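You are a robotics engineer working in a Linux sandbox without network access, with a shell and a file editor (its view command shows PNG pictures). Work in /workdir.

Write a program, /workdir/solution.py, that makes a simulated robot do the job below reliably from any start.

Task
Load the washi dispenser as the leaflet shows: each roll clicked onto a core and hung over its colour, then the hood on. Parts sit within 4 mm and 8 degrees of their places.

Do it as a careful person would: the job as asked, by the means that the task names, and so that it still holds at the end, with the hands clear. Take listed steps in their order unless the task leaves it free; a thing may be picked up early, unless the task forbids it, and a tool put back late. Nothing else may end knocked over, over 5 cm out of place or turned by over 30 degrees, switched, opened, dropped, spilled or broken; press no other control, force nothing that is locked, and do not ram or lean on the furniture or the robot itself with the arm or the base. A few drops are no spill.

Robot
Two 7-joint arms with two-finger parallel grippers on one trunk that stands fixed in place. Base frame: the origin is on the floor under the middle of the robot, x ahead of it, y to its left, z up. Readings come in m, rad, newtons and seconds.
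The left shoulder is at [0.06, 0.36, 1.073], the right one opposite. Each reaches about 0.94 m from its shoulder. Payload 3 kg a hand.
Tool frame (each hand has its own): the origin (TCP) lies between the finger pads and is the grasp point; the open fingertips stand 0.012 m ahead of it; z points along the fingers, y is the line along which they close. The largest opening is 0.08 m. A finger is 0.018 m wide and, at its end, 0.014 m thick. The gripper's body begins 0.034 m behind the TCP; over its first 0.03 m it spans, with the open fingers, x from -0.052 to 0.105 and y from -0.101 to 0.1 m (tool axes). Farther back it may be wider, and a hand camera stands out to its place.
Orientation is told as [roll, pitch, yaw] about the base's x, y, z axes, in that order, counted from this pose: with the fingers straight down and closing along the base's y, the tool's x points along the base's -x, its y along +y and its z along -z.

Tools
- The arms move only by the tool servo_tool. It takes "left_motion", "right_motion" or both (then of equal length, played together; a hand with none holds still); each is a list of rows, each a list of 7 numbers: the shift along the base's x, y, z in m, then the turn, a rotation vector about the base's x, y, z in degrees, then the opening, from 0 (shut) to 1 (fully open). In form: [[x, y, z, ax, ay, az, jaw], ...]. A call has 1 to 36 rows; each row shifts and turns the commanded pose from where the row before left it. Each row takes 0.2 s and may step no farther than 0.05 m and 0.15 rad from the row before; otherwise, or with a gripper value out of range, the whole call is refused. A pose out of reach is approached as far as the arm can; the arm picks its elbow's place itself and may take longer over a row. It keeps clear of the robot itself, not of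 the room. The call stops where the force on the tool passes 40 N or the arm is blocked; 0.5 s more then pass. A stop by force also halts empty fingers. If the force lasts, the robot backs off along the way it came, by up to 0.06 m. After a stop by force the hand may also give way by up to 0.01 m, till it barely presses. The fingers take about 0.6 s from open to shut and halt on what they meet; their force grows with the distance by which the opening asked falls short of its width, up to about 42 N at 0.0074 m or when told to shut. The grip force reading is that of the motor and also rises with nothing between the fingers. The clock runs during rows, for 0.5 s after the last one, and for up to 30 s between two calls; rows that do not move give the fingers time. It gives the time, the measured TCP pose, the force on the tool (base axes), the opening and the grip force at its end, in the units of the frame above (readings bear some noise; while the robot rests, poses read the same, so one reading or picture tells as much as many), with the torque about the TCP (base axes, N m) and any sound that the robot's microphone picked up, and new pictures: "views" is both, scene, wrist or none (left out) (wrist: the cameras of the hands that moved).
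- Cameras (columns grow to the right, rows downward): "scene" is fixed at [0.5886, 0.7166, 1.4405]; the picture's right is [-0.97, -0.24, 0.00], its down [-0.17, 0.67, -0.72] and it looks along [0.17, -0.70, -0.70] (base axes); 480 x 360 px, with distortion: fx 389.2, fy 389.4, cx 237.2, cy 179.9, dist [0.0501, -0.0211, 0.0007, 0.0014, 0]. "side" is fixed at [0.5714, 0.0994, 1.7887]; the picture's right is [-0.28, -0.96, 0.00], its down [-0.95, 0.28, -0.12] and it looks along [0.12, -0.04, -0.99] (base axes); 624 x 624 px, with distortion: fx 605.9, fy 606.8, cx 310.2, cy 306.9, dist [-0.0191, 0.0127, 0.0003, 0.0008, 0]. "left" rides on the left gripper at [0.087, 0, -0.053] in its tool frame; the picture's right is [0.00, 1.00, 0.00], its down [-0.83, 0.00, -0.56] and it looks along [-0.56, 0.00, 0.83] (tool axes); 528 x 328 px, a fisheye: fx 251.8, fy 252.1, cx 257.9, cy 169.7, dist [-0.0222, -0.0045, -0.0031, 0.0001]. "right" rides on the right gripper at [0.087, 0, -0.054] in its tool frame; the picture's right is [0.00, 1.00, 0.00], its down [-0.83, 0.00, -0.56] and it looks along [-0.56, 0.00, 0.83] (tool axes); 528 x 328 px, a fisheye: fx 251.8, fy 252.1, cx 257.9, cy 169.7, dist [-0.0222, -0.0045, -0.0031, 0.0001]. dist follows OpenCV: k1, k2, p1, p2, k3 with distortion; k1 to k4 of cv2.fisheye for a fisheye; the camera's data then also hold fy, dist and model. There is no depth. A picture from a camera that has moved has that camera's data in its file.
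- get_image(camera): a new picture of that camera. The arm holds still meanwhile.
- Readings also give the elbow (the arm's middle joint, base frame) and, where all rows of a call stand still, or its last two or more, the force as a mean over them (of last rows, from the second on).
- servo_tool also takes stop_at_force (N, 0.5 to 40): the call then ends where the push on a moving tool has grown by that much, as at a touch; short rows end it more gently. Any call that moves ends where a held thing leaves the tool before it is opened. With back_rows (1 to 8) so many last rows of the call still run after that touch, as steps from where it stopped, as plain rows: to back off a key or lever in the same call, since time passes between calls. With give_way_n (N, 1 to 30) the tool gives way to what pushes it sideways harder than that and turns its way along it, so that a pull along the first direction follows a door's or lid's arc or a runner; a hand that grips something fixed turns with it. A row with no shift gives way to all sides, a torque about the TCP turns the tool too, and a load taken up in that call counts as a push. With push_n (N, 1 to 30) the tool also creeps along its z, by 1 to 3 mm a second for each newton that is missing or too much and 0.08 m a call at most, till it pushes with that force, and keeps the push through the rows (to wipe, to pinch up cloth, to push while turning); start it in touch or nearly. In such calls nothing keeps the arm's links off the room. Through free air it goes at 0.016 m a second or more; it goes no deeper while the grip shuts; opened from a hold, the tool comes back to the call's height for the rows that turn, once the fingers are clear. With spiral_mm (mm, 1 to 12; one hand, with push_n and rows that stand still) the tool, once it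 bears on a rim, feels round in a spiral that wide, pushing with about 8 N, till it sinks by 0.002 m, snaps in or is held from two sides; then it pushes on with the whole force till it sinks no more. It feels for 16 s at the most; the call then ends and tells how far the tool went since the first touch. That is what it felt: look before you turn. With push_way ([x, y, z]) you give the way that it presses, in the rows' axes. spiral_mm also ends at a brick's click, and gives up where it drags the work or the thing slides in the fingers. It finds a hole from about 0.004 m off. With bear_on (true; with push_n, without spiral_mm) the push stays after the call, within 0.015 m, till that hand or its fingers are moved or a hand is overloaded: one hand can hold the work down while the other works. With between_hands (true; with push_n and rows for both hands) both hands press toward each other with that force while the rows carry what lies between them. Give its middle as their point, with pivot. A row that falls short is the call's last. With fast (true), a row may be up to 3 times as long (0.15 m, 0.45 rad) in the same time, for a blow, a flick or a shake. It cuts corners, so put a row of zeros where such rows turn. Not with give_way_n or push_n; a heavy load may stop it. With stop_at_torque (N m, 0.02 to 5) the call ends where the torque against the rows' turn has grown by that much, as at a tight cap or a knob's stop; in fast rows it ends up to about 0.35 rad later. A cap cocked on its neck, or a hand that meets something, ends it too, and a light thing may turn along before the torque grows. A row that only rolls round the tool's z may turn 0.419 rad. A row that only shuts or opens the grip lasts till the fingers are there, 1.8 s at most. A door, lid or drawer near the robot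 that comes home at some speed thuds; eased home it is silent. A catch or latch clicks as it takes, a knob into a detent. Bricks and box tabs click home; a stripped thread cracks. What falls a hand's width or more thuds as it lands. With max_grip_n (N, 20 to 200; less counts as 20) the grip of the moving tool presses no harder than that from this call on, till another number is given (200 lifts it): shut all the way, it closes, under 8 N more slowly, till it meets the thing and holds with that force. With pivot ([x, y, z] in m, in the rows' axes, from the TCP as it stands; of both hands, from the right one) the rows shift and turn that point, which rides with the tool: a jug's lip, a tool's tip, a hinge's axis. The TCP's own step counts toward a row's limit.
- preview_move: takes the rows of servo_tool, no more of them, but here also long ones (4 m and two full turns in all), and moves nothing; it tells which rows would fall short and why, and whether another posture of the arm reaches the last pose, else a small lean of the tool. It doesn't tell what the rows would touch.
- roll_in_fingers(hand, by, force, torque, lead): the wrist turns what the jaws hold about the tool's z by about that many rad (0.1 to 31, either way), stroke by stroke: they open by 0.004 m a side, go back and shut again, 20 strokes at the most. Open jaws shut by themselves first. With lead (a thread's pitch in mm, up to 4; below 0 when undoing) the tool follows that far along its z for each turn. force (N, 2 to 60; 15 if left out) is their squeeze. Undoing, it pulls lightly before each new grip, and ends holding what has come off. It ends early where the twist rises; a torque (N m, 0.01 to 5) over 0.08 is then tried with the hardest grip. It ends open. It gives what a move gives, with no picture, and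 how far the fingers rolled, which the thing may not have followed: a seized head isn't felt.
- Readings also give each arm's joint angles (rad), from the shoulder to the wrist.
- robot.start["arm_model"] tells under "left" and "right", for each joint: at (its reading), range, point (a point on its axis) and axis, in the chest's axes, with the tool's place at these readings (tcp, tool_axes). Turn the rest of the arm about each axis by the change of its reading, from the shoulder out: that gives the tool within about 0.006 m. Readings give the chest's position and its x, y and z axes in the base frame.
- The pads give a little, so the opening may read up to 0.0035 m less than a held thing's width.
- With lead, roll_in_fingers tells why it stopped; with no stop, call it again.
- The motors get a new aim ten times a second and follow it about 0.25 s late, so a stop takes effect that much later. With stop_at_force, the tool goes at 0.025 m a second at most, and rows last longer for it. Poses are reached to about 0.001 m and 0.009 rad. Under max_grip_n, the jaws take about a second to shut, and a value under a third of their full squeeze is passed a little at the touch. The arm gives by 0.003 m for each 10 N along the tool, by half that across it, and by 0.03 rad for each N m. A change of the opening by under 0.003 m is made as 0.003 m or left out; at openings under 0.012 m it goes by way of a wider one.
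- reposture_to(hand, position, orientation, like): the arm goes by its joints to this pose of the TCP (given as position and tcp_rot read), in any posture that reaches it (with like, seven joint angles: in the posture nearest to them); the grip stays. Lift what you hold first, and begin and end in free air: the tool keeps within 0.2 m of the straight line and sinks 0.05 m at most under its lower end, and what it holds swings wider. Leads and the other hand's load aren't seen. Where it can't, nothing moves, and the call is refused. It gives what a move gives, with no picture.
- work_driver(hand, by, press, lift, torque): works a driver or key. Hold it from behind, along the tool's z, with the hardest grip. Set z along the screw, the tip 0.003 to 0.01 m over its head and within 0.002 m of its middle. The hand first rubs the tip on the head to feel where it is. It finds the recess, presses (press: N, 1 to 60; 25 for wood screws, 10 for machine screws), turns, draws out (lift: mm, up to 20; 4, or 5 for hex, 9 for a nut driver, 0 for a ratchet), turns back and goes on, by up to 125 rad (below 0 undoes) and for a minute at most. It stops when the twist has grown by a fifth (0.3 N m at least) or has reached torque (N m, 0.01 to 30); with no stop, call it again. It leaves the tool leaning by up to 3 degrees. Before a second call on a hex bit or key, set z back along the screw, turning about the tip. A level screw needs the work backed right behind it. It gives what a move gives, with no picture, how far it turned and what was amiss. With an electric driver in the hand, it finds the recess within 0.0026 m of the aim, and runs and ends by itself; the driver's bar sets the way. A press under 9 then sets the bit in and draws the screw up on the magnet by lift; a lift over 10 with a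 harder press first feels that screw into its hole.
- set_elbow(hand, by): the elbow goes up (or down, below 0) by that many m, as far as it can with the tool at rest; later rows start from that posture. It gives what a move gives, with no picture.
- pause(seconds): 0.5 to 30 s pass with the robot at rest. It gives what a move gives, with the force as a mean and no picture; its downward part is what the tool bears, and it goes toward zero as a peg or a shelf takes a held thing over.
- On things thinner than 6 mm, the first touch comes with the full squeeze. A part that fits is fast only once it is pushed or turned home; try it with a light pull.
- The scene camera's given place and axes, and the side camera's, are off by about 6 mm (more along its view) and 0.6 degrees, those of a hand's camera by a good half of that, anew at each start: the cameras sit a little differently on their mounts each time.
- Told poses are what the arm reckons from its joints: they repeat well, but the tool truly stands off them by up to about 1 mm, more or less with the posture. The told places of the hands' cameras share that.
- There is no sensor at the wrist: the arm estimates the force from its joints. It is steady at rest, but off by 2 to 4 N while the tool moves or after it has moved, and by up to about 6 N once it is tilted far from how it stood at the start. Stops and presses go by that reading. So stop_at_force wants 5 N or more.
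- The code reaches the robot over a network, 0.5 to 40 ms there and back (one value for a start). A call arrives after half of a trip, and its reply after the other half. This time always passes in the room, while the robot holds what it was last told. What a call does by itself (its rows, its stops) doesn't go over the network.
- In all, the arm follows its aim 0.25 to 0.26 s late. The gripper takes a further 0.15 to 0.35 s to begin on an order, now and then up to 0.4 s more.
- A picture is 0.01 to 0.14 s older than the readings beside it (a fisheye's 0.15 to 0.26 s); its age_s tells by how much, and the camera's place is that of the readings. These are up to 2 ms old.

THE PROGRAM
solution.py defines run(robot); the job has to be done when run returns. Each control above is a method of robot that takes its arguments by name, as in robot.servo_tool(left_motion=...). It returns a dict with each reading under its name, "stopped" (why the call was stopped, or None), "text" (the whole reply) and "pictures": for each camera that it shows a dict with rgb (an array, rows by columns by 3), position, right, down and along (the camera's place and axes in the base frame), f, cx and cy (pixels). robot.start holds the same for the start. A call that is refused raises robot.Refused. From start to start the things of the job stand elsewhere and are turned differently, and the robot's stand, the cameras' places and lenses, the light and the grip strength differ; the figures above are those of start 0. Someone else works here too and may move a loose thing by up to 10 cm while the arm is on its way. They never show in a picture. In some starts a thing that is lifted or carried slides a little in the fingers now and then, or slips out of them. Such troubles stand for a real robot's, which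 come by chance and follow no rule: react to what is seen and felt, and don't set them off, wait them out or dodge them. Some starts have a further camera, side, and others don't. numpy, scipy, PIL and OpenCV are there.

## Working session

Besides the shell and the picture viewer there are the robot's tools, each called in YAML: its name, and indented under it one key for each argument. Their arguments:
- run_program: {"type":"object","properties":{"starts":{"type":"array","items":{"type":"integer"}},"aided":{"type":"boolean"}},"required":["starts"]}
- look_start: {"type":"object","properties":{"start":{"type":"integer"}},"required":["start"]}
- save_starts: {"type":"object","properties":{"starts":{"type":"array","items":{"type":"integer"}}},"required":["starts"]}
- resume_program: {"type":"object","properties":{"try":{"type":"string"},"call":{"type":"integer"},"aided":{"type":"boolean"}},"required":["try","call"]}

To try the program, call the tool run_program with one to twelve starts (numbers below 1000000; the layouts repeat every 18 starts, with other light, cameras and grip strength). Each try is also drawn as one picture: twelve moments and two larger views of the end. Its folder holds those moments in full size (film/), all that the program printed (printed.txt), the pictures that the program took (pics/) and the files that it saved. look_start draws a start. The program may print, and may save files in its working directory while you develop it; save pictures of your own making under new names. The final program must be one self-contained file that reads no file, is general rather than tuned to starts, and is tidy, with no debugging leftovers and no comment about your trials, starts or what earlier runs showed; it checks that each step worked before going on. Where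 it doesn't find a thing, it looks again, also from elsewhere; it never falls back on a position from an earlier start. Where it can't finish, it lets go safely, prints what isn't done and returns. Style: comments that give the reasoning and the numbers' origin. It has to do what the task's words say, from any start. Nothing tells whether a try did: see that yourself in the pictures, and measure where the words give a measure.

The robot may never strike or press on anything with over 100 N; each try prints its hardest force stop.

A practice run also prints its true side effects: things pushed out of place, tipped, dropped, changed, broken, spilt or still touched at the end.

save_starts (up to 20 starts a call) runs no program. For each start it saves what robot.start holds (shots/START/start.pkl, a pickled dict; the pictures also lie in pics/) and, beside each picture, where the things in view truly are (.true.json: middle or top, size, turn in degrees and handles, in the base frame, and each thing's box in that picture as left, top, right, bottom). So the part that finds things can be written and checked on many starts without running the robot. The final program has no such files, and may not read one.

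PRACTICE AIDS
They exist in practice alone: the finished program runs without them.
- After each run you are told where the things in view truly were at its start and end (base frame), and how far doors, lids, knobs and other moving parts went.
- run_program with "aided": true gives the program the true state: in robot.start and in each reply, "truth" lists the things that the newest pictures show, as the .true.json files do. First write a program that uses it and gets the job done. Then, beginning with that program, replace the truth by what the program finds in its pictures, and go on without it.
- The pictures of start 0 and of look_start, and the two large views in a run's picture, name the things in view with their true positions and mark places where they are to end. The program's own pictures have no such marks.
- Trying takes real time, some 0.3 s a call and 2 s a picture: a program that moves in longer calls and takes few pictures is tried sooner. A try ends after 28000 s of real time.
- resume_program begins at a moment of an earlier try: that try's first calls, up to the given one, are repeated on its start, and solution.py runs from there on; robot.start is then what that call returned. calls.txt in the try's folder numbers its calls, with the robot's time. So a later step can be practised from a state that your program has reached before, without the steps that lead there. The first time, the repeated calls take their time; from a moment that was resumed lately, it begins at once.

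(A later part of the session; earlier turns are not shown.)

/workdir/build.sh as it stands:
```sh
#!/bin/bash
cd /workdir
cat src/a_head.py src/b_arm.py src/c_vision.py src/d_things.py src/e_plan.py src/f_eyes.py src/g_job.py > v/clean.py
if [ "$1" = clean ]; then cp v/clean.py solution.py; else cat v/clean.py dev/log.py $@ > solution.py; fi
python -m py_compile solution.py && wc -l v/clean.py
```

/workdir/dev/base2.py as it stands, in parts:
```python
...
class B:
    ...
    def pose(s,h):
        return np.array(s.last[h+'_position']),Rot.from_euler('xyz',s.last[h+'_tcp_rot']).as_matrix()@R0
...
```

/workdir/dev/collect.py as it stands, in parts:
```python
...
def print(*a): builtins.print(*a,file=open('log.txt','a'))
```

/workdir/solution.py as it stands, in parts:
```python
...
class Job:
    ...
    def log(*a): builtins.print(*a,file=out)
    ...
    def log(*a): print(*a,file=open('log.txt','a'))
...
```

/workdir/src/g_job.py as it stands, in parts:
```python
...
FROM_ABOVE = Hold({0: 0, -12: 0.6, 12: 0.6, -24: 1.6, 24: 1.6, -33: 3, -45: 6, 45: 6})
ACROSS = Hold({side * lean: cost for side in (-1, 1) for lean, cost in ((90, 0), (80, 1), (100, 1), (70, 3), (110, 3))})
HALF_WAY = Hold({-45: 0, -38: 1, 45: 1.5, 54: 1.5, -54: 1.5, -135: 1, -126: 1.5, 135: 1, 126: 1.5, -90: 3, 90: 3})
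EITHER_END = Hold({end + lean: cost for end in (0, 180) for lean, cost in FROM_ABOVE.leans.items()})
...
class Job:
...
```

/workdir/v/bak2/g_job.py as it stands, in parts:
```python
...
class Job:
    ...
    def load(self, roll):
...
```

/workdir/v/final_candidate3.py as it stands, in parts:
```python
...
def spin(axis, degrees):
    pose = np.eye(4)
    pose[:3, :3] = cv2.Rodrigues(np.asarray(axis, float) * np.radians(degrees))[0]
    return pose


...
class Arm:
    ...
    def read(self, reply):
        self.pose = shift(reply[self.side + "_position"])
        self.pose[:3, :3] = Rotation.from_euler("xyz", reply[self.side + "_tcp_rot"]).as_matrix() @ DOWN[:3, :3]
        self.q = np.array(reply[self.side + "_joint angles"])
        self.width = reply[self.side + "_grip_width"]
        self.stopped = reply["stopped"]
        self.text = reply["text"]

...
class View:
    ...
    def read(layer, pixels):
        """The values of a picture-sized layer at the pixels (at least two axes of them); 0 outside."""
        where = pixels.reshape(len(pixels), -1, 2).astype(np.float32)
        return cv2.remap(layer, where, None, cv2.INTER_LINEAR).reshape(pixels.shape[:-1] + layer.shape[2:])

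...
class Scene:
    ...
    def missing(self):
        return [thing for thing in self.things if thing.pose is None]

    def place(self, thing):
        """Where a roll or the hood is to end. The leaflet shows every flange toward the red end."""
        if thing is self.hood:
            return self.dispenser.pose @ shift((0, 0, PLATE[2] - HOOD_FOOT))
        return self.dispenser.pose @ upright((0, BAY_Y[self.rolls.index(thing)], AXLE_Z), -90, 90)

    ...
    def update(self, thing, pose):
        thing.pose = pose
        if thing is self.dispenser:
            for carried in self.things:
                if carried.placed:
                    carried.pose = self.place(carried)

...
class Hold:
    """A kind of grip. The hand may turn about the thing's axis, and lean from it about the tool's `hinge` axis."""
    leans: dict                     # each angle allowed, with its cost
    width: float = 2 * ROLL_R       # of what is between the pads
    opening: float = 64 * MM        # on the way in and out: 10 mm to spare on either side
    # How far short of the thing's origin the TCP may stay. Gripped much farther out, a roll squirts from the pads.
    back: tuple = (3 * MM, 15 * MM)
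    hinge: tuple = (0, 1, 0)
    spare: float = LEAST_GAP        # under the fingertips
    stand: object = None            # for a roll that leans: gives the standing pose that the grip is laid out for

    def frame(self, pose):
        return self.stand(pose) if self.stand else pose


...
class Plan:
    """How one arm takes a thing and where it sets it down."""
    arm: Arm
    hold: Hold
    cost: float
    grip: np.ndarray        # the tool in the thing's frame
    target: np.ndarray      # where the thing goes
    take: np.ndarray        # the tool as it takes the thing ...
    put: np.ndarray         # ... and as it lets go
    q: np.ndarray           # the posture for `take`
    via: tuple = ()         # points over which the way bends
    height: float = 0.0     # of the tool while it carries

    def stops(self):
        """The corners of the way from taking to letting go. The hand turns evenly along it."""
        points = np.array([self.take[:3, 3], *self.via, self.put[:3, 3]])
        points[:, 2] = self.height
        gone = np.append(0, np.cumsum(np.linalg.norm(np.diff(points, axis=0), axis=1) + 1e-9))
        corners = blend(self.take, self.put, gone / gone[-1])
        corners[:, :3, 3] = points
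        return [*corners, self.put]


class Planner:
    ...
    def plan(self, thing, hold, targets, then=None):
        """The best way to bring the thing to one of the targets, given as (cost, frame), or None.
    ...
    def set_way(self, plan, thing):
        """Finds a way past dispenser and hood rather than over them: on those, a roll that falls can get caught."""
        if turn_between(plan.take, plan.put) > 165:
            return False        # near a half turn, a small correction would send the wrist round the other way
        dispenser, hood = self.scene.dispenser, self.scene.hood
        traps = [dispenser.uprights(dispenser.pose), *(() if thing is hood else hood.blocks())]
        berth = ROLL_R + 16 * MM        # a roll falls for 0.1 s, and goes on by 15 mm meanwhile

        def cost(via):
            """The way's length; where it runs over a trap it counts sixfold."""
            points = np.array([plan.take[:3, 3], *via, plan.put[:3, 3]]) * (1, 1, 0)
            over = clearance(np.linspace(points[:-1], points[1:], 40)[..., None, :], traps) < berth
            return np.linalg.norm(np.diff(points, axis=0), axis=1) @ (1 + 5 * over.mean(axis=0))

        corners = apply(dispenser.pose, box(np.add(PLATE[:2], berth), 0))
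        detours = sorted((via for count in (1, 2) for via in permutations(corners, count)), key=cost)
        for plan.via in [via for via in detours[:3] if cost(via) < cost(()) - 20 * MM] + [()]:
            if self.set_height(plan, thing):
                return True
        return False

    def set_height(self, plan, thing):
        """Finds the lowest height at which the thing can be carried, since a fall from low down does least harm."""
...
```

run_program:
  starts: [0,1,2,3,4,5,7,9,11,13,15,16]
  aided: true

```text
start 0: the program ran to its end; ended at 207 s after 109 calls; force stops 0; side effects: none; picture: runs/049_start0/film.png
truly, at the start (base frame, m): tape core middle [0.69, 0.24, 0.79], turned 90.0 degrees; tape core middle [0.69, 0.318, 0.79], turned 90.0 degrees; tape core middle [0.69, 0.396, 0.79], turned 90.0 degrees; tape core middle [0.78, 0.24, 0.79], turned 90.0 degrees; tape core middle [0.78, 0.318, 0.79], turned 90.0 degrees; tape core middle [0.78, 0.396, 0.79], turned 90.0 degrees; dust hood middle [0.878, 0.101, 0.788], turned 58.0 degrees; red washi roll middle [0.855, -0.088, 0.756], turned 124.0 degrees; orange washi roll middle [0.674, -0.352, 0.747], turned -109.0 degrees; yellow washi roll middle [0.776, -0.146, 0.756], turned -117.0 degrees; green washi roll middle [0.78, -0.246, 0.756], turned 90.0 degrees; blue washi roll middle [0.598, -0.209, 0.756], turned -77.0 degrees; purple washi roll middle [0.64, -0.013, 0.756], turned 176.0 degrees; washi dispenser middle [0.74, 0.075, 0.772], turned -90.0 degrees; loading board middle [0.74, 0.075, 0.76], turned -90.0 degrees
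truly, at the end (base frame, m): tape core middle [0.799, 0.001, 0.763], turned 155.0 degrees; tape core middle [0.689, 0.318, 0.79], turned 90.0 degrees; tape core middle [0.689, 0.396, 0.79], turned 90.0 degrees; tape core middle [0.779, 0.24, 0.79], turned 90.0 degrees; tape core middle [0.779, 0.318, 0.79], turned 90.0 degrees; tape core middle [0.779, 0.396, 0.79], turned 90.0 degrees; dust hood middle [0.877, 0.101, 0.788], turned 58.0 degrees; red washi roll middle [0.799, 0.001, 0.763], turned 167.0 degrees; orange washi roll middle [0.674, -0.352, 0.747], turned -109.0 degrees; yellow washi roll middle [0.776, -0.146, 0.756], turned -117.0 degrees; green washi roll middle [0.78, -0.246, 0.756], turned 90.0 degrees; blue washi roll middle [0.598, -0.21, 0.756], turned -77.0 degrees; purple washi roll middle [0.64, -0.014, 0.756], turned 176.0 degrees
Not finished: no grip. Not in place: red roll, orange roll, yellow roll, green roll, blue roll, purple roll, hood.

start 1: the program ran to its end; ended at 1081 s after 518 calls; force stops 0; side effects: washi core1 on the floor; washi roll1 on the floor; picture: runs/049_start1/film.png
truly, at the start (base frame, m): tape core middle [0.54, 0.19, 0.79], turned 90.0 degrees; tape core middle [0.54, 0.268, 0.79], turned 90.0 degrees; tape core middle [0.54, 0.346, 0.79], turned 90.0 degrees; tape core middle [0.63, 0.19, 0.79], turned 90.0 degrees; tape core middle [0.63, 0.268, 0.79], turned 90.0 degrees; tape core middle [0.63, 0.346, 0.79], turned 90.0 degrees; dust hood middle [0.772, 0.067, 0.786], turned 75.0 degrees; red washi roll middle [0.681, -0.231, 0.756], turned -135.0 degrees; orange washi roll middle [0.512, -0.235, 0.756], turned 10.0 degrees; yellow washi roll middle [0.475, -0.405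, 0.747], turned 27.0 degrees; green washi roll middle [0.63, -0.296, 0.756], turned 90.0 degrees; blue washi roll middle [0.445, -0.067, 0.756], turned -129.0 degrees; purple washi roll middle [0.444, -0.215, 0.756], turned -25.0 degrees; washi dispenser middle [0.59, 0.025, 0.772], turned -90.0 degrees; loading board middle [0.59, 0.025, 0.76], turned -90.0 degrees
truly, at the end (base frame, m): tape core middle [0.589, 0.102, 0.786], turned -180.0 degrees; tape core middle [0.27, 0.072, 0.022], turned 180.0 degrees; tape core middle [0.54, 0.346, 0.79], turned 90.0 degrees; tape core middle [0.489, 0.045, 0.771], turned 92.0 degrees; tape core middle [0.63, 0.268, 0.79], turned 90.0 degrees; tape core middle [0.63, 0.346, 0.79], turned 90.0 degrees; dust hood middle [0.772, 0.067, 0.786], turned 75.0 degrees; red washi roll middle [0.589, 0.102, 0.786], turned 0.0 degrees; orange washi roll middle [0.27, 0.072, 0.022], turned 180.0 degrees; yellow washi roll middle [0.489, 0.045, 0.771], turned 92.0 degrees; green washi roll middle [0.63, -0.296, 0.756], turned 90.0 degrees; blue washi roll middle [0.445, -0.067, 0.756], turned -129.0 degrees; purple washi roll middle [0.444, -0.215, 0.756], turned -25.0 degrees
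Not finished: stress over. Not in place: yellow roll, green roll, blue roll, purple roll, hood.

start 2: the program ran to its end; ended at 966 s after 509 calls; force stops 0; side effects: washi core0 on the floor; washi roll0 on the floor; washi core1 on the floor; washi roll1 on the floor; washi roll4 on the floor; washi core5 on the floor; picture: runs/049_start2/film.png
truly, at the start (base frame, m): tape core middle [0.59, 0.24, 0.79], turned 90.0 degrees; tape core middle [0.59, 0.318, 0.79], turned 90.0 degrees; tape core middle [0.59, 0.396, 0.79], turned 90.0 degrees; tape core middle [0.68, 0.24, 0.79], turned 90.0 degrees; tape core middle [0.68, 0.318, 0.79], turned 90.0 degrees; tape core middle [0.68, 0.396, 0.79], turned 90.0 degrees; dust hood middle [0.818, -0.132, 0.786], turned 84.0 degrees; red washi roll middle [0.77, 0.096, 0.756], turned 63.0 degrees; orange washi roll middle [0.549, -0.235, 0.756], turned 71.0 degrees; yellow washi roll middle [0.659, -0.177, 0.756], turned 22.0 degrees; green washi roll middle [0.68, -0.246, 0.756], turned 90.0 degrees; blue washi roll middle [0.56, 0.098, 0.756], turned -29.0 degrees; purple washi roll middle [0.602, -0.383, 0.747], turned 82.0 degrees; washi dispenser middle [0.64, 0.075, 0.772], turned -90.0 degrees; loading board middle [0.64, 0.075, 0.76], turned -90.0 degrees
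truly, at the end (base frame, m): tape core middle [0.323, 0.154, 0.022], turned -180.0 degrees; tape core middle [0.344, 0.124, 0.014], turned -85.0 degrees; tape core middle [0.539, -0.025, 0.771], turned 180.0 degrees; tape core middle [0.64, 0.091, 0.786], turned -180.0 degrees; tape core middle [0.64, 0.06, 0.786], turned 180.0 degrees; tape core middle [0.324, 0.079, 0.022], turned -179.0 degrees; dust hood middle [0.818, -0.132, 0.786], turned 84.0 degrees; red washi roll middle [0.323, 0.154, 0.022], turned -180.0 degrees; orange washi roll middle [0.344, 0.124, 0.014], turned -123.0 degrees; yellow washi roll middle [0.64, 0.091, 0.786], turned -180.0 degrees; green washi roll middle [0.64, 0.06, 0.786], turned 0.0 degrees; blue washi roll middle [0.324, 0.079, 0.022], turned -179.0 degrees; purple washi roll middle [0.539, -0.025, 0.771], turned 180.0 degrees
Not finished: stress over. Not in place: purple roll, hood.

start 3: the program ran to its end; ended at 928 s after 463 calls; force stops 0; side effects: none; picture: runs/049_start3/film.png
truly, at the start (base frame, m): tape core middle [0.54, 0.14, 0.79], turned 90.0 degrees; tape core middle [0.54, 0.218, 0.79], turned 90.0 degrees; tape core middle [0.54, 0.296, 0.79], turned 90.0 degrees; tape core middle [0.63, 0.14, 0.79], turned 90.0 degrees; tape core middle [0.63, 0.218, 0.79], turned 90.0 degrees; tape core middle [0.63, 0.296, 0.79], turned 90.0 degrees; dust hood middle [0.464, 0.053, 0.788], turned -92.0 degrees; red washi roll middle [0.468, -0.204, 0.756], turned -81.0 degrees; orange washi roll middle [0.695, -0.168, 0.756], turned 65.0 degrees; yellow washi roll middle [0.52, -0.271, 0.756], turned -73.0 degrees; green washi roll middle [0.63, -0.346, 0.756], turned 90.0 degrees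; blue washi roll middle [0.696, -0.243, 0.756], turned -23.0 degrees; purple washi roll middle [0.61, -0.483, 0.747], turned 175.0 degrees; washi dispenser middle [0.59, -0.025, 0.772], turned -90.0 degrees; loading board middle [0.59, -0.025, 0.76], turned -90.0 degrees
truly, at the end (base frame, m): tape core middle [0.69, 0.074, 0.771], turned -180.0 degrees; tape core middle [0.54, 0.218, 0.79], turned 90.0 degrees; tape core middle [0.54, 0.296, 0.79], turned 90.0 degrees; tape core middle [0.59, 0.052, 0.786], turned 0.0 degrees; tape core middle [0.59, 0.021, 0.786], turned 0.0 degrees; tape core middle [0.63, 0.296, 0.79], turned 90.0 degrees; dust hood middle [0.463, 0.053, 0.788], turned -93.0 degrees; red washi roll middle [0.59, 0.052, 0.786], turned 180.0 degrees; orange washi roll middle [0.59, 0.021, 0.786], turned 180.0 degrees; yellow washi roll middle [0.69, 0.074, 0.771], turned 0.0 degrees; green washi roll middle [0.63, -0.346, 0.756], turned 90.0 degrees; blue washi roll middle [0.696, -0.243, 0.756], turned -23.0 degrees; purple washi roll middle [0.61, -0.483, 0.747], turned 175.0 degrees
Not finished: stress over. Not in place: yellow roll, green roll, blue roll, purple roll, hood.

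start 4: the program ran to its end; ended at 871 s after 437 calls; force stops 0; side effects: washi core0 on the floor; washi roll0 on the floor; washi core1 on the floor; washi roll2 on the floor; picture: runs/049_start4/film.png
truly, at the start (base frame, m): tape core middle [0.69, 0.24, 0.79], turned 90.0 degrees; tape core middle [0.69, 0.318, 0.79], turned 90.0 degrees; tape core middle [0.69, 0.396, 0.79], turned 90.0 degrees; tape core middle [0.78, 0.24, 0.79], turned 90.0 degrees; tape core middle [0.78, 0.318, 0.79], turned 90.0 degrees; tape core middle [0.78, 0.396, 0.79], turned 90.0 degrees; dust hood middle [0.874, 0.074, 0.788], turned 99.0 degrees; red washi roll middle [0.672, -0.181, 0.756], turned -26.0 degrees; orange washi roll middle [0.626, -0.096, 0.756], turned 109.0 degrees; yellow washi roll middle [0.623, -0.354, 0.747], turned 58.0 degrees; green washi roll middle [0.78, -0.246, 0.756], turned 90.0 degrees; blue washi roll middle [0.828, -0.365, 0.747], turned 65.0 degrees; purple washi roll middle [0.882, -0.246, 0.756], turned -139.0 degrees; washi dispenser middle [0.74, 0.075, 0.772], turned -90.0 degrees; loading board middle [0.74, 0.075, 0.76], turned -90.0 degrees
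truly, at the end (base frame, m): tape core middle [0.341, 0.193, 0.022], turned -4.0 degrees; tape core middle [0.246, 0.092, 0.022], turned 179.0 degrees; tape core middle [0.69, 0.396, 0.79], turned 90.0 degrees; tape core middle [0.74, 0.122, 0.786], turned -180.0 degrees; tape core middle [0.74, 0.06, 0.786], turned -1.0 degrees; tape core middle [0.716, 0.029, 0.783], turned 179.0 degrees; dust hood middle [0.874, 0.075, 0.788], turned 99.0 degrees; red washi roll middle [0.341, 0.193, 0.022], turned -4.0 degrees; orange washi roll middle [0.74, 0.122, 0.786], turned -180.0 degrees; yellow washi roll middle [0.246, 0.092, 0.022], turned 179.0 degrees; green washi roll middle [0.74, 0.06, 0.786], turned -1.0 degrees; blue washi roll middle [0.716, 0.029, 0.783], turned 179.0 degrees; purple washi roll middle [0.882, -0.245, 0.756], turned -139.0 degrees
Not finished: no grip. Not in place: blue roll, purple roll, hood.

start 5: the program ran to its end; ended at 456 s after 235 calls; force stops 0; side effects: washi roll0 is still touched; picture: runs/049_start5/film.png
truly, at the start (base frame, m): tape core middle [0.39, 0.14, 0.79], turned 90.0 degrees; tape core middle [0.39, 0.218, 0.79], turned 90.0 degrees; tape core middle [0.39, 0.296, 0.79], turned 90.0 degrees; tape core middle [0.48, 0.14, 0.79], turned 90.0 degrees; tape core middle [0.48, 0.218, 0.79], turned 90.0 degrees; tape core middle [0.48, 0.296, 0.79], turned 90.0 degrees; dust hood middle [0.55, -0.025, 0.788], turned -90.0 degrees; red washi roll middle [0.629, -0.137, 0.747], turned 22.0 degrees; orange washi roll middle [0.322, -0.006, 0.756], turned -174.0 degrees; yellow washi roll middle [0.351, -0.092, 0.756], turned 40.0 degrees; green washi roll middle [0.48, -0.346,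 0.756], turned 90.0 degrees; blue washi roll middle [0.345, -0.165, 0.756], turned 0.0 degrees; purple washi roll middle [0.35, 0.074, 0.756], turned -53.0 degrees; washi dispenser middle [0.44, -0.025, 0.772], turned -90.0 degrees; loading board middle [0.44, -0.025, 0.76], turned -90.0 degrees; dispenser leaflet middle [0.822, -0.019, 0.873], turned -96.0 degrees
truly, at the end (base frame, m): tape core middle [0.382, 0.045, 0.763], turned -27.0 degrees; tape core middle [0.39, 0.218, 0.79], turned 90.0 degrees; tape core middle [0.39, 0.296, 0.79], turned 90.0 degrees; tape core middle [0.099, 0.044, 0.162], turned 164.0 degrees; tape core middle [0.48, 0.218, 0.79], turned 90.0 degrees; tape core middle [0.48, 0.296, 0.79], turned 90.0 degrees; dust hood middle [0.55, -0.025, 0.788], turned -90.0 degrees; red washi roll middle [0.099, 0.044, 0.162], turned 164.0 degrees; orange washi roll middle [0.382, 0.045, 0.763], turned 113.0 degrees; yellow washi roll middle [0.351, -0.092, 0.756], turned 40.0 degrees; green washi roll middle [0.48, -0.346, 0.756], turned 90.0 degrees; blue washi roll middle [0.345, -0.165, 0.756], turned 0.0 degrees; purple washi roll middle [0.348, 0.076, 0.756], turned -51.0 degrees
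Not finished: no grip. Not in place: orange roll, yellow roll, green roll, blue roll, purple roll, hood.

start 7: the program ran to its end; ended at 926 s after 473 calls; force stops 0; side effects: washi core1 on the floor; washi roll1 on the floor; picture: runs/049_start7/film.png
truly, at the start (base frame, m): tape core middle [0.64, 0.14, 0.79], turned 90.0 degrees; tape core middle [0.64, 0.218, 0.79], turned 90.0 degrees; tape core middle [0.64, 0.296, 0.79], turned 90.0 degrees; tape core middle [0.73, 0.14, 0.79], turned 90.0 degrees; tape core middle [0.73, 0.218, 0.79], turned 90.0 degrees; tape core middle [0.73, 0.296, 0.79], turned 90.0 degrees; dust hood middle [0.841, 0.103, 0.788], turned 104.0 degrees; red washi roll middle [0.876, -0.136, 0.747], turned 169.0 degrees; orange washi roll middle [0.814, -0.052, 0.756], turned 58.0 degrees; yellow washi roll middle [0.662, -0.279, 0.756], turned -48.0 degrees; green washi roll middle [0.73, -0.346, 0.756], turned 90.0 degrees; blue washi roll middle [0.56, -0.24, 0.756], turned -49.0 degrees; purple washi roll middle [0.601, 0.084, 0.756], turned -175.0 degrees; washi dispenser middle [0.69, -0.025, 0.772], turned -90.0 degrees; loading board middle [0.69, -0.025, 0.76], turned -90.0 degrees
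truly, at the end (base frame, m): tape core middle [0.689, 0.052, 0.786], turned 0.0 degrees; tape core middle [0.244, 0.111, 0.022], turned 148.0 degrees; tape core middle [0.64, 0.296, 0.79], turned 90.0 degrees; tape core middle [0.69, -0.009, 0.786], turned -180.0 degrees; tape core middle [0.568, -0.085, 0.771], turned 0.0 degrees; tape core middle [0.73, 0.296, 0.79], turned 90.0 degrees; dust hood middle [0.841, 0.103, 0.788], turned 104.0 degrees; red washi roll middle [0.689, 0.052, 0.786], turned -180.0 degrees; orange washi roll middle [0.244, 0.111, 0.022], turned 148.0 degrees; yellow washi roll middle [0.69, -0.009, 0.786], turned 0.0 degrees; green washi roll middle [0.568, -0.085, 0.771], turned -180.0 degrees; blue washi roll middle [0.56, -0.24, 0.756], turned -49.0 degrees; purple washi roll middle [0.601, 0.084, 0.756], turned -175.0 degrees
Not finished: stress over. Not in place: green roll, blue roll, purple roll, hood.

start 9: the program ran to its end; ended at 923 s after 465 calls; force stops 0; side effects: none; picture: runs/049_start9/film.png
truly, at the start (base frame, m): tape core middle [0.59, 0.14, 0.79], turned 90.0 degrees; tape core middle [0.59, 0.218, 0.79], turned 90.0 degrees; tape core middle [0.59, 0.296, 0.79], turned 90.0 degrees; tape core middle [0.68, 0.14, 0.79], turned 90.0 degrees; tape core middle [0.68, 0.218, 0.79], turned 90.0 degrees; tape core middle [0.68, 0.296, 0.79], turned 90.0 degrees; dust hood middle [0.778, 0.17, 0.788], turned -96.0 degrees; red washi roll middle [0.523, -0.091, 0.756], turned -132.0 degrees; orange washi roll middle [0.781, -0.027, 0.756], turned -7.0 degrees; yellow washi roll middle [0.638, -0.275, 0.756], turned 24.0 degrees; green washi roll middle [0.68, -0.346, 0.756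], turned 90.0 degrees; blue washi roll middle [0.492, -0.193, 0.756], turned -178.0 degrees; purple washi roll middle [0.762, -0.092, 0.756], turned 82.0 degrees; washi dispenser middle [0.64, -0.025, 0.772], turned -90.0 degrees; loading board middle [0.64, -0.025, 0.76], turned -90.0 degrees
truly, at the end (base frame, m): tape core middle [0.64, 0.053, 0.786], turned -179.0 degrees; tape core middle [0.64, 0.021, 0.786], turned 0.0 degrees; tape core middle [0.534, -0.104, 0.771], turned 0.0 degrees; tape core middle [0.64, -0.009, 0.786], turned 0.0 degrees; tape core middle [0.68, 0.218, 0.79], turned 90.0 degrees; tape core middle [0.68, 0.296, 0.79], turned 90.0 degrees; dust hood middle [0.778, 0.17, 0.788], turned -96.0 degrees; red washi roll middle [0.64, 0.053, 0.786], turned 1.0 degrees; orange washi roll middle [0.64, 0.021, 0.786], turned 180.0 degrees; yellow washi roll middle [0.64, -0.009, 0.786], turned 180.0 degrees; green washi roll middle [0.534, -0.104, 0.771], turned 0.0 degrees; blue washi roll middle [0.492, -0.193, 0.756], turned -178.0 degrees; purple washi roll middle [0.762, -0.092, 0.756], turned 82.0 degrees
Not finished: stress over. Not in place: green roll, blue roll, purple roll, hood.

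start 11: the program ran to its end; ended at 686 s after 350 calls; force stops 0; side effects: washi core0 on the floor; washi roll0 on the floor; picture: runs/049_start11/film.png
truly, at the start (base frame, m): tape core middle [0.59, 0.24, 0.79], turned 90.0 degrees; tape core middle [0.59, 0.318, 0.79], turned 90.0 degrees; tape core middle [0.59, 0.396, 0.79], turned 90.0 degrees; tape core middle [0.68, 0.24, 0.79], turned 90.0 degrees; tape core middle [0.68, 0.318, 0.79], turned 90.0 degrees; tape core middle [0.68, 0.396, 0.79], turned 90.0 degrees; dust hood middle [0.775, 0.171, 0.788], turned 76.0 degrees; red washi roll middle [0.511, 0.095, 0.756], turned 118.0 degrees; orange washi roll middle [0.762, -0.092, 0.756], turned 99.0 degrees; yellow washi roll middle [0.542, -0.219, 0.756], turned 80.0 degrees; green washi roll middle [0.68, -0.246, 0.756], turned 90.0 degrees; blue washi roll middle [0.553, 0.022, 0.756], turned 23.0 degrees; purple washi roll middle [0.497, -0.089, 0.756], turned 45.0 degrees; washi dispenser middle [0.64, 0.075, 0.772], turned -90.0 degrees; loading board middle [0.64, 0.075, 0.76], turned -90.0 degrees
truly, at the end (base frame, m): tape core middle [0.322, 0.145, 0.022], turned 178.0 degrees; tape core middle [0.623, 0.091, 0.783], turned 179.0 degrees; tape core middle [0.59, 0.396, 0.79], turned 90.0 degrees; tape core middle [0.641, 0.123, 0.786], turned -1.0 degrees; tape core middle [0.68, 0.318, 0.79], turned 90.0 degrees; tape core middle [0.68, 0.396, 0.79], turned 90.0 degrees; dust hood middle [0.775, 0.171, 0.788], turned 76.0 degrees; red washi roll middle [0.322, 0.145, 0.022], turned 178.0 degrees; orange washi roll middle [0.641, 0.123, 0.786], turned -1.0 degrees; yellow washi roll middle [0.623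, 0.091, 0.783], turned 179.0 degrees; green washi roll middle [0.68, -0.246, 0.756], turned 90.0 degrees; blue washi roll middle [0.553, 0.022, 0.756], turned 23.0 degrees; purple washi roll middle [0.497, -0.089, 0.756], turned 45.0 degrees
Not finished: no grip. Not in place: yellow roll, green roll, blue roll, purple roll, hood.

start 13: the program ran to its end; ended at 601 s after 295 calls; force stops 0; side effects: none; picture: runs/049_start13/film.png
truly, at the start (base frame, m): tape core middle [0.49, 0.14, 0.79], turned 90.0 degrees; tape core middle [0.49, 0.218, 0.79], turned 90.0 degrees; tape core middle [0.49, 0.296, 0.79], turned 90.0 degrees; tape core middle [0.58, 0.14, 0.79], turned 90.0 degrees; tape core middle [0.58, 0.218, 0.79], turned 90.0 degrees; tape core middle [0.58, 0.296, 0.79], turned 90.0 degrees; dust hood middle [0.734, -0.112, 0.784], turned 89.0 degrees; red washi roll middle [0.505, -0.299, 0.756], turned 141.0 degrees; orange washi roll middle [0.453, 0.058, 0.756], turned 56.0 degrees; yellow washi roll middle [0.399, -0.195, 0.756], turned -151.0 degrees; green washi roll middle [0.58, -0.346, 0.756], turned 90.0 degrees; blue washi roll middle [0.401, -0.379, 0.756], turned 123.0 degrees; purple washi roll middle [0.616, -0.444, 0.747], turned -38.0 degrees; washi dispenser middle [0.54, -0.025, 0.772], turned -90.0 degrees; loading board middle [0.54, -0.025, 0.76], turned -90.0 degrees; dispenser leaflet middle [0.929, 0.001, 0.873], turned -82.0 degrees
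truly, at the end (base frame, m): tape core middle [0.541, 0.052, 0.786], turned 0.0 degrees; tape core middle [0.224, -0.011, 0.068], turned 0.0 degrees; tape core middle [0.49, 0.296, 0.79], turned 90.0 degrees; tape core middle [0.54, 0.022, 0.786], turned 180.0 degrees; tape core middle [0.525, -0.041, 0.783], turned -176.0 degrees; tape core middle [0.58, 0.296, 0.79], turned 90.0 degrees; dust hood middle [0.734, -0.112, 0.784], turned 89.0 degrees; red washi roll middle [0.541, 0.052, 0.786], turned -180.0 degrees; orange washi roll middle [0.54, 0.022, 0.786], turned 180.0 degrees; yellow washi roll middle [0.224, -0.011, 0.068], turned 180.0 degrees; green washi roll middle [0.525, -0.041, 0.783], turned -176.0 degrees; blue washi roll middle [0.401, -0.379, 0.756], turned 123.0 degrees; purple washi roll middle [0.616, -0.444, 0.747], turned -38.0 degrees
Not finished: no grip. Not in place: green roll, blue roll, purple roll, hood.

start 15: the program ran to its end; ended at 404 s after 203 calls; force stops 0; side effects: none; picture: runs/049_start15/film.png
truly, at the start (base frame, m): tape core middle [0.59, 0.24, 0.79], turned 90.0 degrees; tape core middle [0.59, 0.318, 0.79], turned 90.0 degrees; tape core middle [0.59, 0.396, 0.79], turned 90.0 degrees; tape core middle [0.68, 0.24, 0.79], turned 90.0 degrees; tape core middle [0.68, 0.318, 0.79], turned 90.0 degrees; tape core middle [0.68, 0.396, 0.79], turned 90.0 degrees; dust hood middle [0.537, 0.088, 0.788], turned 99.0 degrees; red washi roll middle [0.788, -0.089, 0.756], turned 92.0 degrees; orange washi roll middle [0.841, -0.192, 0.747], turned 99.0 degrees; yellow washi roll middle [0.531, -0.251, 0.756], turned 46.0 degrees; green washi roll middle [0.68, -0.246, 0.756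], turned 90.0 degrees; blue washi roll middle [0.67, -0.158, 0.756], turned -50.0 degrees; purple washi roll middle [0.611, -0.082, 0.756], turned -118.0 degrees; washi dispenser middle [0.64, 0.075, 0.772], turned -90.0 degrees; loading board middle [0.64, 0.075, 0.76], turned -90.0 degrees
truly, at the end (base frame, m): tape core middle [0.614, 0.12, 0.783], turned -180.0 degrees; tape core middle [0.59, 0.318, 0.79], turned 90.0 degrees; tape core middle [0.59, 0.396, 0.79], turned 90.0 degrees; tape core middle [0.64, 0.152, 0.786], turned 180.0 degrees; tape core middle [0.68, 0.318, 0.79], turned 90.0 degrees; tape core middle [0.68, 0.396, 0.79], turned 90.0 degrees; dust hood middle [0.537, 0.088, 0.788], turned 99.0 degrees; red washi roll middle [0.64, 0.152, 0.786], turned 0.0 degrees; orange washi roll middle [0.614, 0.12, 0.783], turned -180.0 degrees; yellow washi roll middle [0.531, -0.251, 0.756], turned 46.0 degrees; green washi roll middle [0.68, -0.246, 0.756], turned 90.0 degrees; blue washi roll middle [0.67, -0.158, 0.756], turned -50.0 degrees; purple washi roll middle [0.611, -0.082, 0.756], turned -119.0 degrees
Not finished: no grip. Not in place: orange roll, yellow roll, green roll, blue roll, purple roll, hood.

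start 16: the program ran to its end; ended at 917 s after 467 calls; force stops 0; side effects: none; picture: runs/049_start16/film.png
truly, at the start (base frame, m): tape core middle [0.59, 0.24, 0.79], turned 90.0 degrees; tape core middle [0.59, 0.318, 0.79], turned 90.0 degrees; tape core middle [0.59, 0.396, 0.79], turned 90.0 degrees; tape core middle [0.68, 0.24, 0.79], turned 90.0 degrees; tape core middle [0.68, 0.318, 0.79], turned 90.0 degrees; tape core middle [0.68, 0.396, 0.79], turned 90.0 degrees; dust hood middle [0.81, 0.159, 0.787], turned -112.0 degrees; red washi roll middle [0.803, -0.003, 0.754], turned 77.0 degrees; orange washi roll middle [0.549, 0.209, 0.756], turned -84.0 degrees; yellow washi roll middle [0.537, 0.061, 0.756], turned 174.0 degrees; green washi roll middle [0.68, -0.246, 0.756], turned 90.0 degrees; blue washi roll middle [0.509, -0.145, 0.756], turned 134.0 degrees; purple washi roll middle [0.496, -0.029, 0.756], turned 82.0 degrees; washi dispenser middle [0.64, 0.075, 0.772], turned -90.0 degrees; loading board middle [0.64, 0.075, 0.76], turned -90.0 degrees
truly, at the end (base frame, m): tape core middle [0.64, 0.153, 0.786], turned 179.0 degrees; tape core middle [0.64, 0.091, 0.786], turned 0.0 degrees; tape core middle [0.59, 0.396, 0.79], turned 90.0 degrees; tape core middle [0.64, 0.122, 0.786], turned 179.0 degrees; tape core middle [0.739, -0.006, 0.771], turned 0.0 degrees; tape core middle [0.68, 0.396, 0.79], turned 90.0 degrees; dust hood middle [0.81, 0.159, 0.787], turned -112.0 degrees; red washi roll middle [0.64, 0.153, 0.786], turned 179.0 degrees; orange washi roll middle [0.64, 0.122, 0.786], turned -1.0 degrees; yellow washi roll middle [0.64, 0.091, 0.786], turned -180.0 degrees; green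 washi roll middle [0.739, -0.006, 0.771], turned 180.0 degrees; blue washi roll middle [0.509, -0.145, 0.756], turned 134.0 degrees; purple washi roll middle [0.496, -0.029, 0.756], turned 82.0 degrees
Not finished: stress over. Not in place: green roll, blue roll, purple roll, hood.
```

```bash
cd /workdir && cp v/final_candidate3.py solution.py; cat > v/ways.py <<'EOF'
import glob,sys,re,collections
rows=[]
for f in sorted(glob.glob(f'runs/{sys.argv[1]}_*/log.txt')):
    cur=None
    for l in open(f):
        if 'STRESS' in l: cur=[f[9:-8],l.strip()[7:],'?',0,0]; rows.append(cur)
        elif 'OUTCOME' in l and cur and cur[2]=='?': cur[2]=l.split()[1]
        elif cur and cur[2]=='?':
            cur[3]+='pick failed' in l; cur[4]+='at 40 N' in l
for r in sorted(rows,key=lambda r:(r[1].split()[0],float(r[1].split()[3]),float(r[1].split()[7]),float(r[1].split()[5]))): print(*r)
c=collections.Counter((r[1].split()[0],r[2]) for r in rows)
for k in sorted(c): print(k,c[k])
EOF
python v/ways.py 049; grep -c infeasible runs/049_*/log.txt | tr '\n' ' '
```

```text
start16 V0 red x -58 y 78 cant 0 -> [-57.  78.  22.] 90 recovered 0 0
start7 V0 orange x -52 y 47 cant 0 -> [-427.  126. -727.] 90 floor 0 0
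start4 V0 red x -52 y 78 cant 0 -> [-387.  116. -727.] 90 floor 0 0
start2 V0 blue x -46 y -47 cant 0 -> [-316.    4. -727.] 90 floor 0 0
start2 V0 red x -45 y 78 cant 0 -> [-317.   78. -727.] 90 floor 0 0
start13 V0 yellow x -37 y 16 cant 0 -> [-317.   15. -682.] 90 floor 0 0
start11 V0 red x -35 y 78 cant 0 -> [-321.   70. -727.] 90 floor 0 0
start4 V0 yellow x -34 y 16 cant 0 -> [-474.   13. -727.] 90 floor 0 0
start1 V0 orange x -31 y 47 cant 0 -> [-319.   48. -727.] 90 floor 0 0
start2 V0 orange x -29 y 47 cant 0 -> [-328.   28. -724.] 151 floor 0 0
start1 V0 red x -28 y 78 cant 0 -> [-23.  79.  34.] 90 recovered 0 0
start15 V0 orange x -26 y 47 cant 0 -> [-26.  46.  34.] 90 nogrip 0 0
start15 V0 red x -24 y 78 cant 0 -> [-23.  78.  34.] 90 recovered 0 0
start5 V0 red x -24 y 78 cant 0 -> [-346.   71. -586.] 85 floor 0 0
start4 V0 blue x -23 y -47 cant 0 -> [-24. -47.  35.] 90 nogrip 0 0
start13 V0 green x -17 y -16 cant 0 -> [-16. -15.  33.] 90 nogrip 0 0
start11 V0 yellow x -17 y 16 cant 0 -> [-18.  16.  34.] 90 nogrip 0 0
start3 V0 red x -6 y 78 cant 0 -> [-0. 77. 37.] 90 hung 0 0
start13 V0 red x -2 y 78 cant 0 -> [-0. 77. 36.] 90 hung 0 0
start16 V0 red x -1 y 78 cant 0 -> [-0. 77. 37.] 90 hung 0 0
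start5 V1a orange x -60 y 47 cant 30 -> [-59.  70.  14.] 19 nogrip 0 0
start4 V1a red x -60 y 78 cant 30 -> [-67.  58.  14.] 161 recovered 0 0
start4 V1a orange x -57 y 47 cant 30 -> [-58.  20.  14.] 161 recovered 0 0
start9 V1a yellow x -55 y 16 cant 30 -> [-70.  -1.  13.] 161 recovered 0 0
start3 V1a yellow x -49 y 16 cant 30 -> [-59. -25.  14.] 161 recovered 0 0
start1 V1a orange x -48 y 47 cant 30 -> [-55.  86.  14.] 19 recovered 0 0
start1 V1a red x -45 y 78 cant 30 -> [-40. 114.  14.] 19 recovered 0 0
start9 V1a yellow x -35 y 16 cant 30 -> [-49.   6.  13.] 19 recovered 0 0
start3 V1a orange x -34 y 47 cant 30 -> [-82. -54.  14.] 19 recovered 0 0
start3 V1a orange x -31 y 47 cant 30 -> [-110.  -91.   22.] 90 recovered 0 0
start5 V1a red x -30 y 78 cant 30 -> [-113.  159.   14.] 161 recovered 0 0
start16 V1a yellow x -28 y 16 cant 30 -> [-108.  -33.   14.] 19 recovered 0 0
start9 V1a yellow x -23 y 16 cant 30 -> [-175.   77.    4.] 19 recovered 0 0
start2 V1a yellow x -11 y 16 cant 30 -> [-63. -16.  15.] 21 recovered 0 0
start9 V1a orange x -10 y 47 cant 30 -> [-69.  23.  14.] 161 recovered 0 0
start3 V1a red x -10 y 78 cant 30 -> [-67.  87.  14.] 19 recovered 0 0
start7 V1a yellow x -9 y 16 cant 30 -> [-55.  40.  14.] 19 recovered 0 0
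start2 V1b yellow x 0 y 16 cant 1 -> [-0. 16. 37.] 90 hung 0 0
start15 V1b red x 0 y 78 cant 1 -> [-0. 77. 37.] 90 hung 0 0
start2 V1b green x 0 y -16 cant 2 -> [  0. -15.  37.] 90 hung 0 0
start4 V1b orange x 0 y 47 cant 2 -> [-0. 47. 37.] 90 hung 0 0
start9 V1b orange x 0 y 47 cant 2 -> [-0. 46. 37.] 90 hung 0 0
start9 V1b red x 0 y 78 cant 3 -> [-0. 78. 37.] 90 hung 0 0
start16 V1b green x 0 y -16 cant 5 -> [-67. -66.  14.] 19 recovered 0 0
start7 V1b red x 0 y 78 cant 5 -> [-1. 71. 56.] 117 recovered 0 0
start16 V1b orange x 0 y 47 cant 7 -> [-0. 46. 37.] 90 hung 0 0
start4 V1b green x 0 y -16 cant 8 -> [  0. -15.  37.] 90 hung 0 0
start16 V1b yellow x 0 y 16 cant 10 -> [-3. 24. 58.] 39 recovered 0 0
start16 V1b orange x 0 y 47 cant 11 -> [-0. 55. 57.] 39 recovered 0 0
start9 V1b red x 0 y 78 cant 11 -> [-1. 93. 56.] 0 recovered 1 0
start3 V1b yellow x 0 y 16 cant 13 -> [ 0. -1. 55.] 179 recovered 0 0
start1 V1b red x 0 y 78 cant 13 -> [-0. 96. 56.] 0 recovered 0 0
start7 V1b yellow x 0 y 16 cant 15 -> [-0. -5. 55.] 158 recovered 0 0
start4 V1b orange x 0 y 47 cant 15 -> [-0. 25. 55.] 159 recovered 0 0
start11 V1b orange x 0 y 47 cant 16 -> [-1. 62. 56.] 0 recovered 0 0
start15 V1b red x 0 y 78 cant 17 -> [-0. 56. 55.] 152 recovered 0 0
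start1 V1b orange x 0 y 47 cant 18 -> [-0. 25. 55.] 161 recovered 0 0
start11 V1b orange x 0 y 47 cant 18 -> [-1. 62. 56.] 0 recovered 0 0
start2 V1b green x 0 y -16 cant 21 -> [  0. -29.  55.] 176 recovered 0 0
start15 V1b red x 0 y 78 cant 21 -> [-0. 56. 55.] 152 recovered 0 0
start16 V1b yellow x 0 y 16 cant 23 -> [-2. 24. 58.] 40 recovered 0 0
start2 V1b yellow x 0 y 16 cant 23 -> [-0. -2. 55.] 170 recovered 0 0
start5 V1b red x 0 y 78 cant 23 -> [ -4. 173.  14.] 161 recovered 0 0
start1 V1b yellow x 0 y 16 cant 26 -> [90. 15. 14.] 19 timeout 1 0
start3 V1b orange x 0 y 47 cant 27 -> [-72.  24.  14.] 19 recovered 0 0
start9 V1b orange x 0 y 47 cant 27 -> [-0. 28. 55.] 170 recovered 0 0
start13 V2 orange x 0 y -117 cant 0 -> [  -0. -117.   22.] 90 recovered 0 0
start2 V2 blue x 0 y -109 cant 0 -> [ -27. -196.   14.] 19 recovered 0 0
start7 V2 red x 0 y -106 cant 0 -> [ -19. -129.   14.] 161 recovered 0 0
start9 V2 orange x 0 y -99 cant 0 -> [  -0. -137.   14.] 161 recovered 0 0
start2 V2 blue x 0 y -84 cant 0 -> [-133.  -62.   14.] 19 recovered 0 0
start16 V2 red x 0 y -80 cant 0 -> [  1. -61.  56.] 0 recovered 0 0
start7 V2 yellow x 0 y -75 cant 0 -> [ -0. -97.  55.] 163 recovered 0 0
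start3 V2 red x 0 y -72 cant 0 -> [   8. -148.   14.] 19 recovered 0 0
start0 V2 red x 0 y -68 cant 0 -> [ 59. -75.  14.] 19 nogrip 0 0
start7 V2 yellow x 0 y -68 cant 0 -> [  54. -111.   14.] 19 recovered 0 0
start13 V2 orange x 0 y -63 cant 0 -> [137. -63.  22.] 90 recovered 0 0
start9 V2 yellow x 0 y -63 cant 0 -> [ -0. -63.  67.] 90 recovered 0 0
start1 V2 red x 0 y -62 cant 0 -> [ -1. -60.  68.] 90 recovered 0 0
start16 V2 yellow x 0 y -47 cant 0 -> [  0. -47.  37.] 90 recovered 0 0
start13 V2 orange x 0 y -30 cant 0 -> [ -0. -29.  68.] 90 recovered 0 0
start11 V2 orange x 0 y -28 cant 0 -> [ -0. -26.  68.] 89 recovered 0 0
start11 V2 orange x 0 y -25 cant 0 -> [-0.  4. 56.] 0 recovered 0 0
start11 V2 yellow x 0 y -18 cant 0 -> [-0.  7. 56.] 15 recovered 0 0
start3 V2 orange x 0 y -17 cant 0 -> [69. -2. 14.] 161 recovered 0 0
start16 V2 orange x 0 y -11 cant 0 -> [ -0. -37.  55.] 159 recovered 0 0
start11 V2 yellow x 0 y 2 cant 0 -> [ 1.  3. 68.] 90 recovered 0 0
start1 V2 orange x 0 y 13 cant 0 -> [-0. 15. 37.] 90 recovered 0 0
start5 V2 orange x 0 y 13 cant 0 -> [-2. 33. 56.] 0 recovered 0 0
start13 V2 orange x 0 y 29 cant 0 -> [ 0. 29. 68.] 90 recovered 0 0
start7 V2 red x 0 y 40 cant 0 -> [-1. 63. 56.] 0 recovered 0 0
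start2 V2 red x 0 y 53 cant 0 -> [-0. 31. 55.] 174 recovered 0 0
start7 V2 red x 0 y 58 cant 0 -> [-1. 59. 68.] 90 recovered 0 0
('V0', 'floor') 10
('V0', 'hung') 3
('V0', 'nogrip') 4
('V0', 'recovered') 3
('V1a', 'nogrip') 1
('V1a', 'recovered') 16
('V1b', 'hung') 8
('V1b', 'recovered') 20
('V1b', 'timeout') 1
('V2', 'nogrip') 1
('V2', 'recovered') 26
runs/049_start0/log.txt:0 runs/049_start1/log.txt:0 runs/049_start11/log.txt:0 runs/049_start13/log.txt:0 runs/049_start15/log.txt:0 runs/049_start16/log.txt:2 runs/049_start2/log.txt:1 runs/049_start3/log.txt:0 runs/049_start4/log.txt:0 runs/049_start5/log.txt:0 runs/049_start7/log.txt:2 runs/049_start9/log.txt:0 
```

```bash
cd /workdir && mkdir -p v/bak9 && cp src/*.py v/bak9/ && python - <<'EOF'
def rep(f,a,b):
    s=open(f).read(); assert s.count(a)==1,(f,a,s.count(a)); open(f,'w').write(s.replace(a,b))
rep('src/e_plan.py',"""    stand: object = None            # for a roll that leans: gives the standing pose that the grip is laid out for
""","""    stand: object = None            # for a roll that leans: gives the standing pose that the grip is laid out for
    cants: tuple = (0,)             # turns about the jaws' line with which to carry the thing, the best first
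""")
rep('src/e_plan.py',"""    height: float = 0.0     # of the tool while it carries
""","""    height: float = 0.0     # of the tool while it carries ...
    cant: float = 0.0       # ... and its added turn about the jaws' line
""")
rep('src/e_plan.py',"""        return [*corners, self.put]
""","""        return [corners[0], *corners @ spin(Y, self.cant), corners[-1], self.put]
""")
rep('src/e_plan.py',"""            if self.set_height(plan, thing):
                return True
""","""            for plan.cant in plan.hold.cants:
                if self.set_height(plan, thing):
                    return True
""")
rep('src/g_job.py',"""ACROSS = Hold({side * lean: cost for side in (-1, 1) for lean, cost in ((90, 0), (80, 1), (100, 1), (70, 3), (110, 3))})
""","""# A roll that slips rim first onto the dispenser's steps would be sent rolling, as far as off the table. So it crosses
# them canted, well past the 19 degrees (atan of its half width over its radius) at which it falls on its side.
ACROSS = Hold({side * lean: cost for side in (-1, 1) for lean, cost in ((90, 0), (80, 1), (100, 1), (70, 3), (110, 3))},
              cants=(30, -30, 0))
""")
EOF
./build.sh clean && diff v/final_candidate3.py solution.py; awk 'length>120' solution.py | wc -l
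cat > v/cant_test.py <<'EOF'
import sys,glob,pickle,time,collections,numpy as np
sys.path.insert(0,'v'); import clean as S
class R: pass
cnt=collections.Counter()
for n in map(int,sys.argv[1:]):
    r=R(); r.start=pickle.load(open(f'shots/{n}/start.pkl','rb')); r.start.setdefault('stopped',None); r.start.setdefault('text','')
    job=S.Job(r); out=[]
    for f in sorted(glob.glob(f'runs/049_start{n}/v*.pkl')):
        d=pickle.load(open(f,'rb'))
        if not d['tag'].startswith('pick'): continue
        sc=job.scene; sc.board,sc.cores,sc.posts=d['board'],d['cores'],d['posts']
        for t in sc.things: vars(t).update(d['things'][t.name])
        if sc.missing(): continue
        for roll in sc.rolls:
            if roll.cored and not roll.placed and abs(roll.pose[2,2])<0.2 and len(out)<7:
                t=time.time(); p=job.planner.plan(roll,S.ACROSS,[(0,sc.place(roll))])
                out.append('none' if p is None else f'{p.cant}/{(p.height-p.put[2,3])*1000:.0f}/{len(p.via)}/{time.time()-t:.1f}s')
    print(n,*out,flush=True)
EOF
for s in "0 1 2" "3 4 5" "7 9 11" "13 15 16"; do OMP_NUM_THREADS=1 python v/cant_test.py $s & done; wait
```

```text
1777 v/clean.py
895a896
>     cants: tuple = (0,)             # turns about the jaws' line with which to carry the thing, the best first
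935c936,937
<     height: float = 0.0     # of the tool while it carries
---
>     height: float = 0.0     # of the tool while it carries ...
>     cant: float = 0.0       # ... and its added turn about the jaws' line
944c946
<         return [*corners, self.put]
---
>         return [corners[0], *corners @ spin(Y, self.cant), corners[-1], self.put]
1076,1077c1078,1080
<             if self.set_height(plan, thing):
<                 return True
---
>             for plan.cant in plan.hold.cants:
>                 if self.set_height(plan, thing):
>                     return True
1299c1302,1305
< ACROSS = Hold({side * lean: cost for side in (-1, 1) for lean, cost in ((90, 0), (80, 1), (100, 1), (70, 3), (110, 3))})
---
> # A roll that slips rim first onto the dispenser's steps would be sent rolling, as far as off the table. So it crosses
> # them canted, well past the 19 degrees (atan of its half width over its radius) at which it falls on its side.
> ACROSS = Hold({side * lean: cost for side in (-1, 1) for lean, cost in ((90, 0), (80, 1), (100, 1), (70, 3), (110, 3))},
>               cants=(30, -30, 0))
0
0 30/48/0/0.4s 30/48/0/0.4s
3 30/48/0/0.4s -30/48/0/0.3s 30/48/0/0.3s 30/58/0/0.4s 30/58/0/0.4s 30/58/0/0.3s 30/58/0/0.3s
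13 30/48/0/0.4s 30/58/0/0.4s 30/48/0/0.4s 30/55/0/0.4s 30/55/0/0.4s none 30/58/0/0.4s
7 30/48/0/0.4s -30/56/0/0.4s 30/48/0/0.4s -30/48/0/0.5s 30/48/0/0.4s 30/58/0/0.4s 30/58/0/0.4s
1 30/48/0/0.4s 30/48/0/0.3s 30/48/0/0.3s none 30/48/0/0.4s 30/48/0/0.3s 30/48/0/0.4s
15 -30/48/2/0.4s none 30/48/0/0.1s 30/58/0/0.3s
4 30/48/0/0.4s 30/48/0/0.4s 30/58/0/0.4s 30/58/0/0.4s 30/58/0/0.4s 30/58/0/0.4s 30/58/0/0.4s
9 30/48/0/0.5s 30/48/0/0.5s 30/48/0/0.4s 30/58/0/0.4s 30/48/0/0.4s 30/48/0/0.4s 30/48/0/0.4s
2 -30/48/0/0.4s -30/48/0/0.4s 30/58/0/0.4s 30/58/0/0.4s 30/58/0/0.4s -30/58/0/0.5s 30/58/0/0.4s
16 -30/58/0/0.5s none 30/48/0/0.3s -30/58/0/0.5s -30/58/0/0.4s -30/58/0/0.4s -30/58/0/0.4s
5 30/48/0/0.4s 30/48/1/0.4s 30/48/1/0.2s 30/58/0/0.2s 30/58/2/0.2s
11 -30/48/0/0.3s -30/58/0/0.2s -30/58/0/0.2s -30/58/0/0.2s -30/58/0/0.2s 30/56/0/0.2s -30/58/0/0.2s
```

```bash
cd /workdir && cp solution.py v/final_candidate4.py && ls runs | grep -c start70
```

```text
0
```

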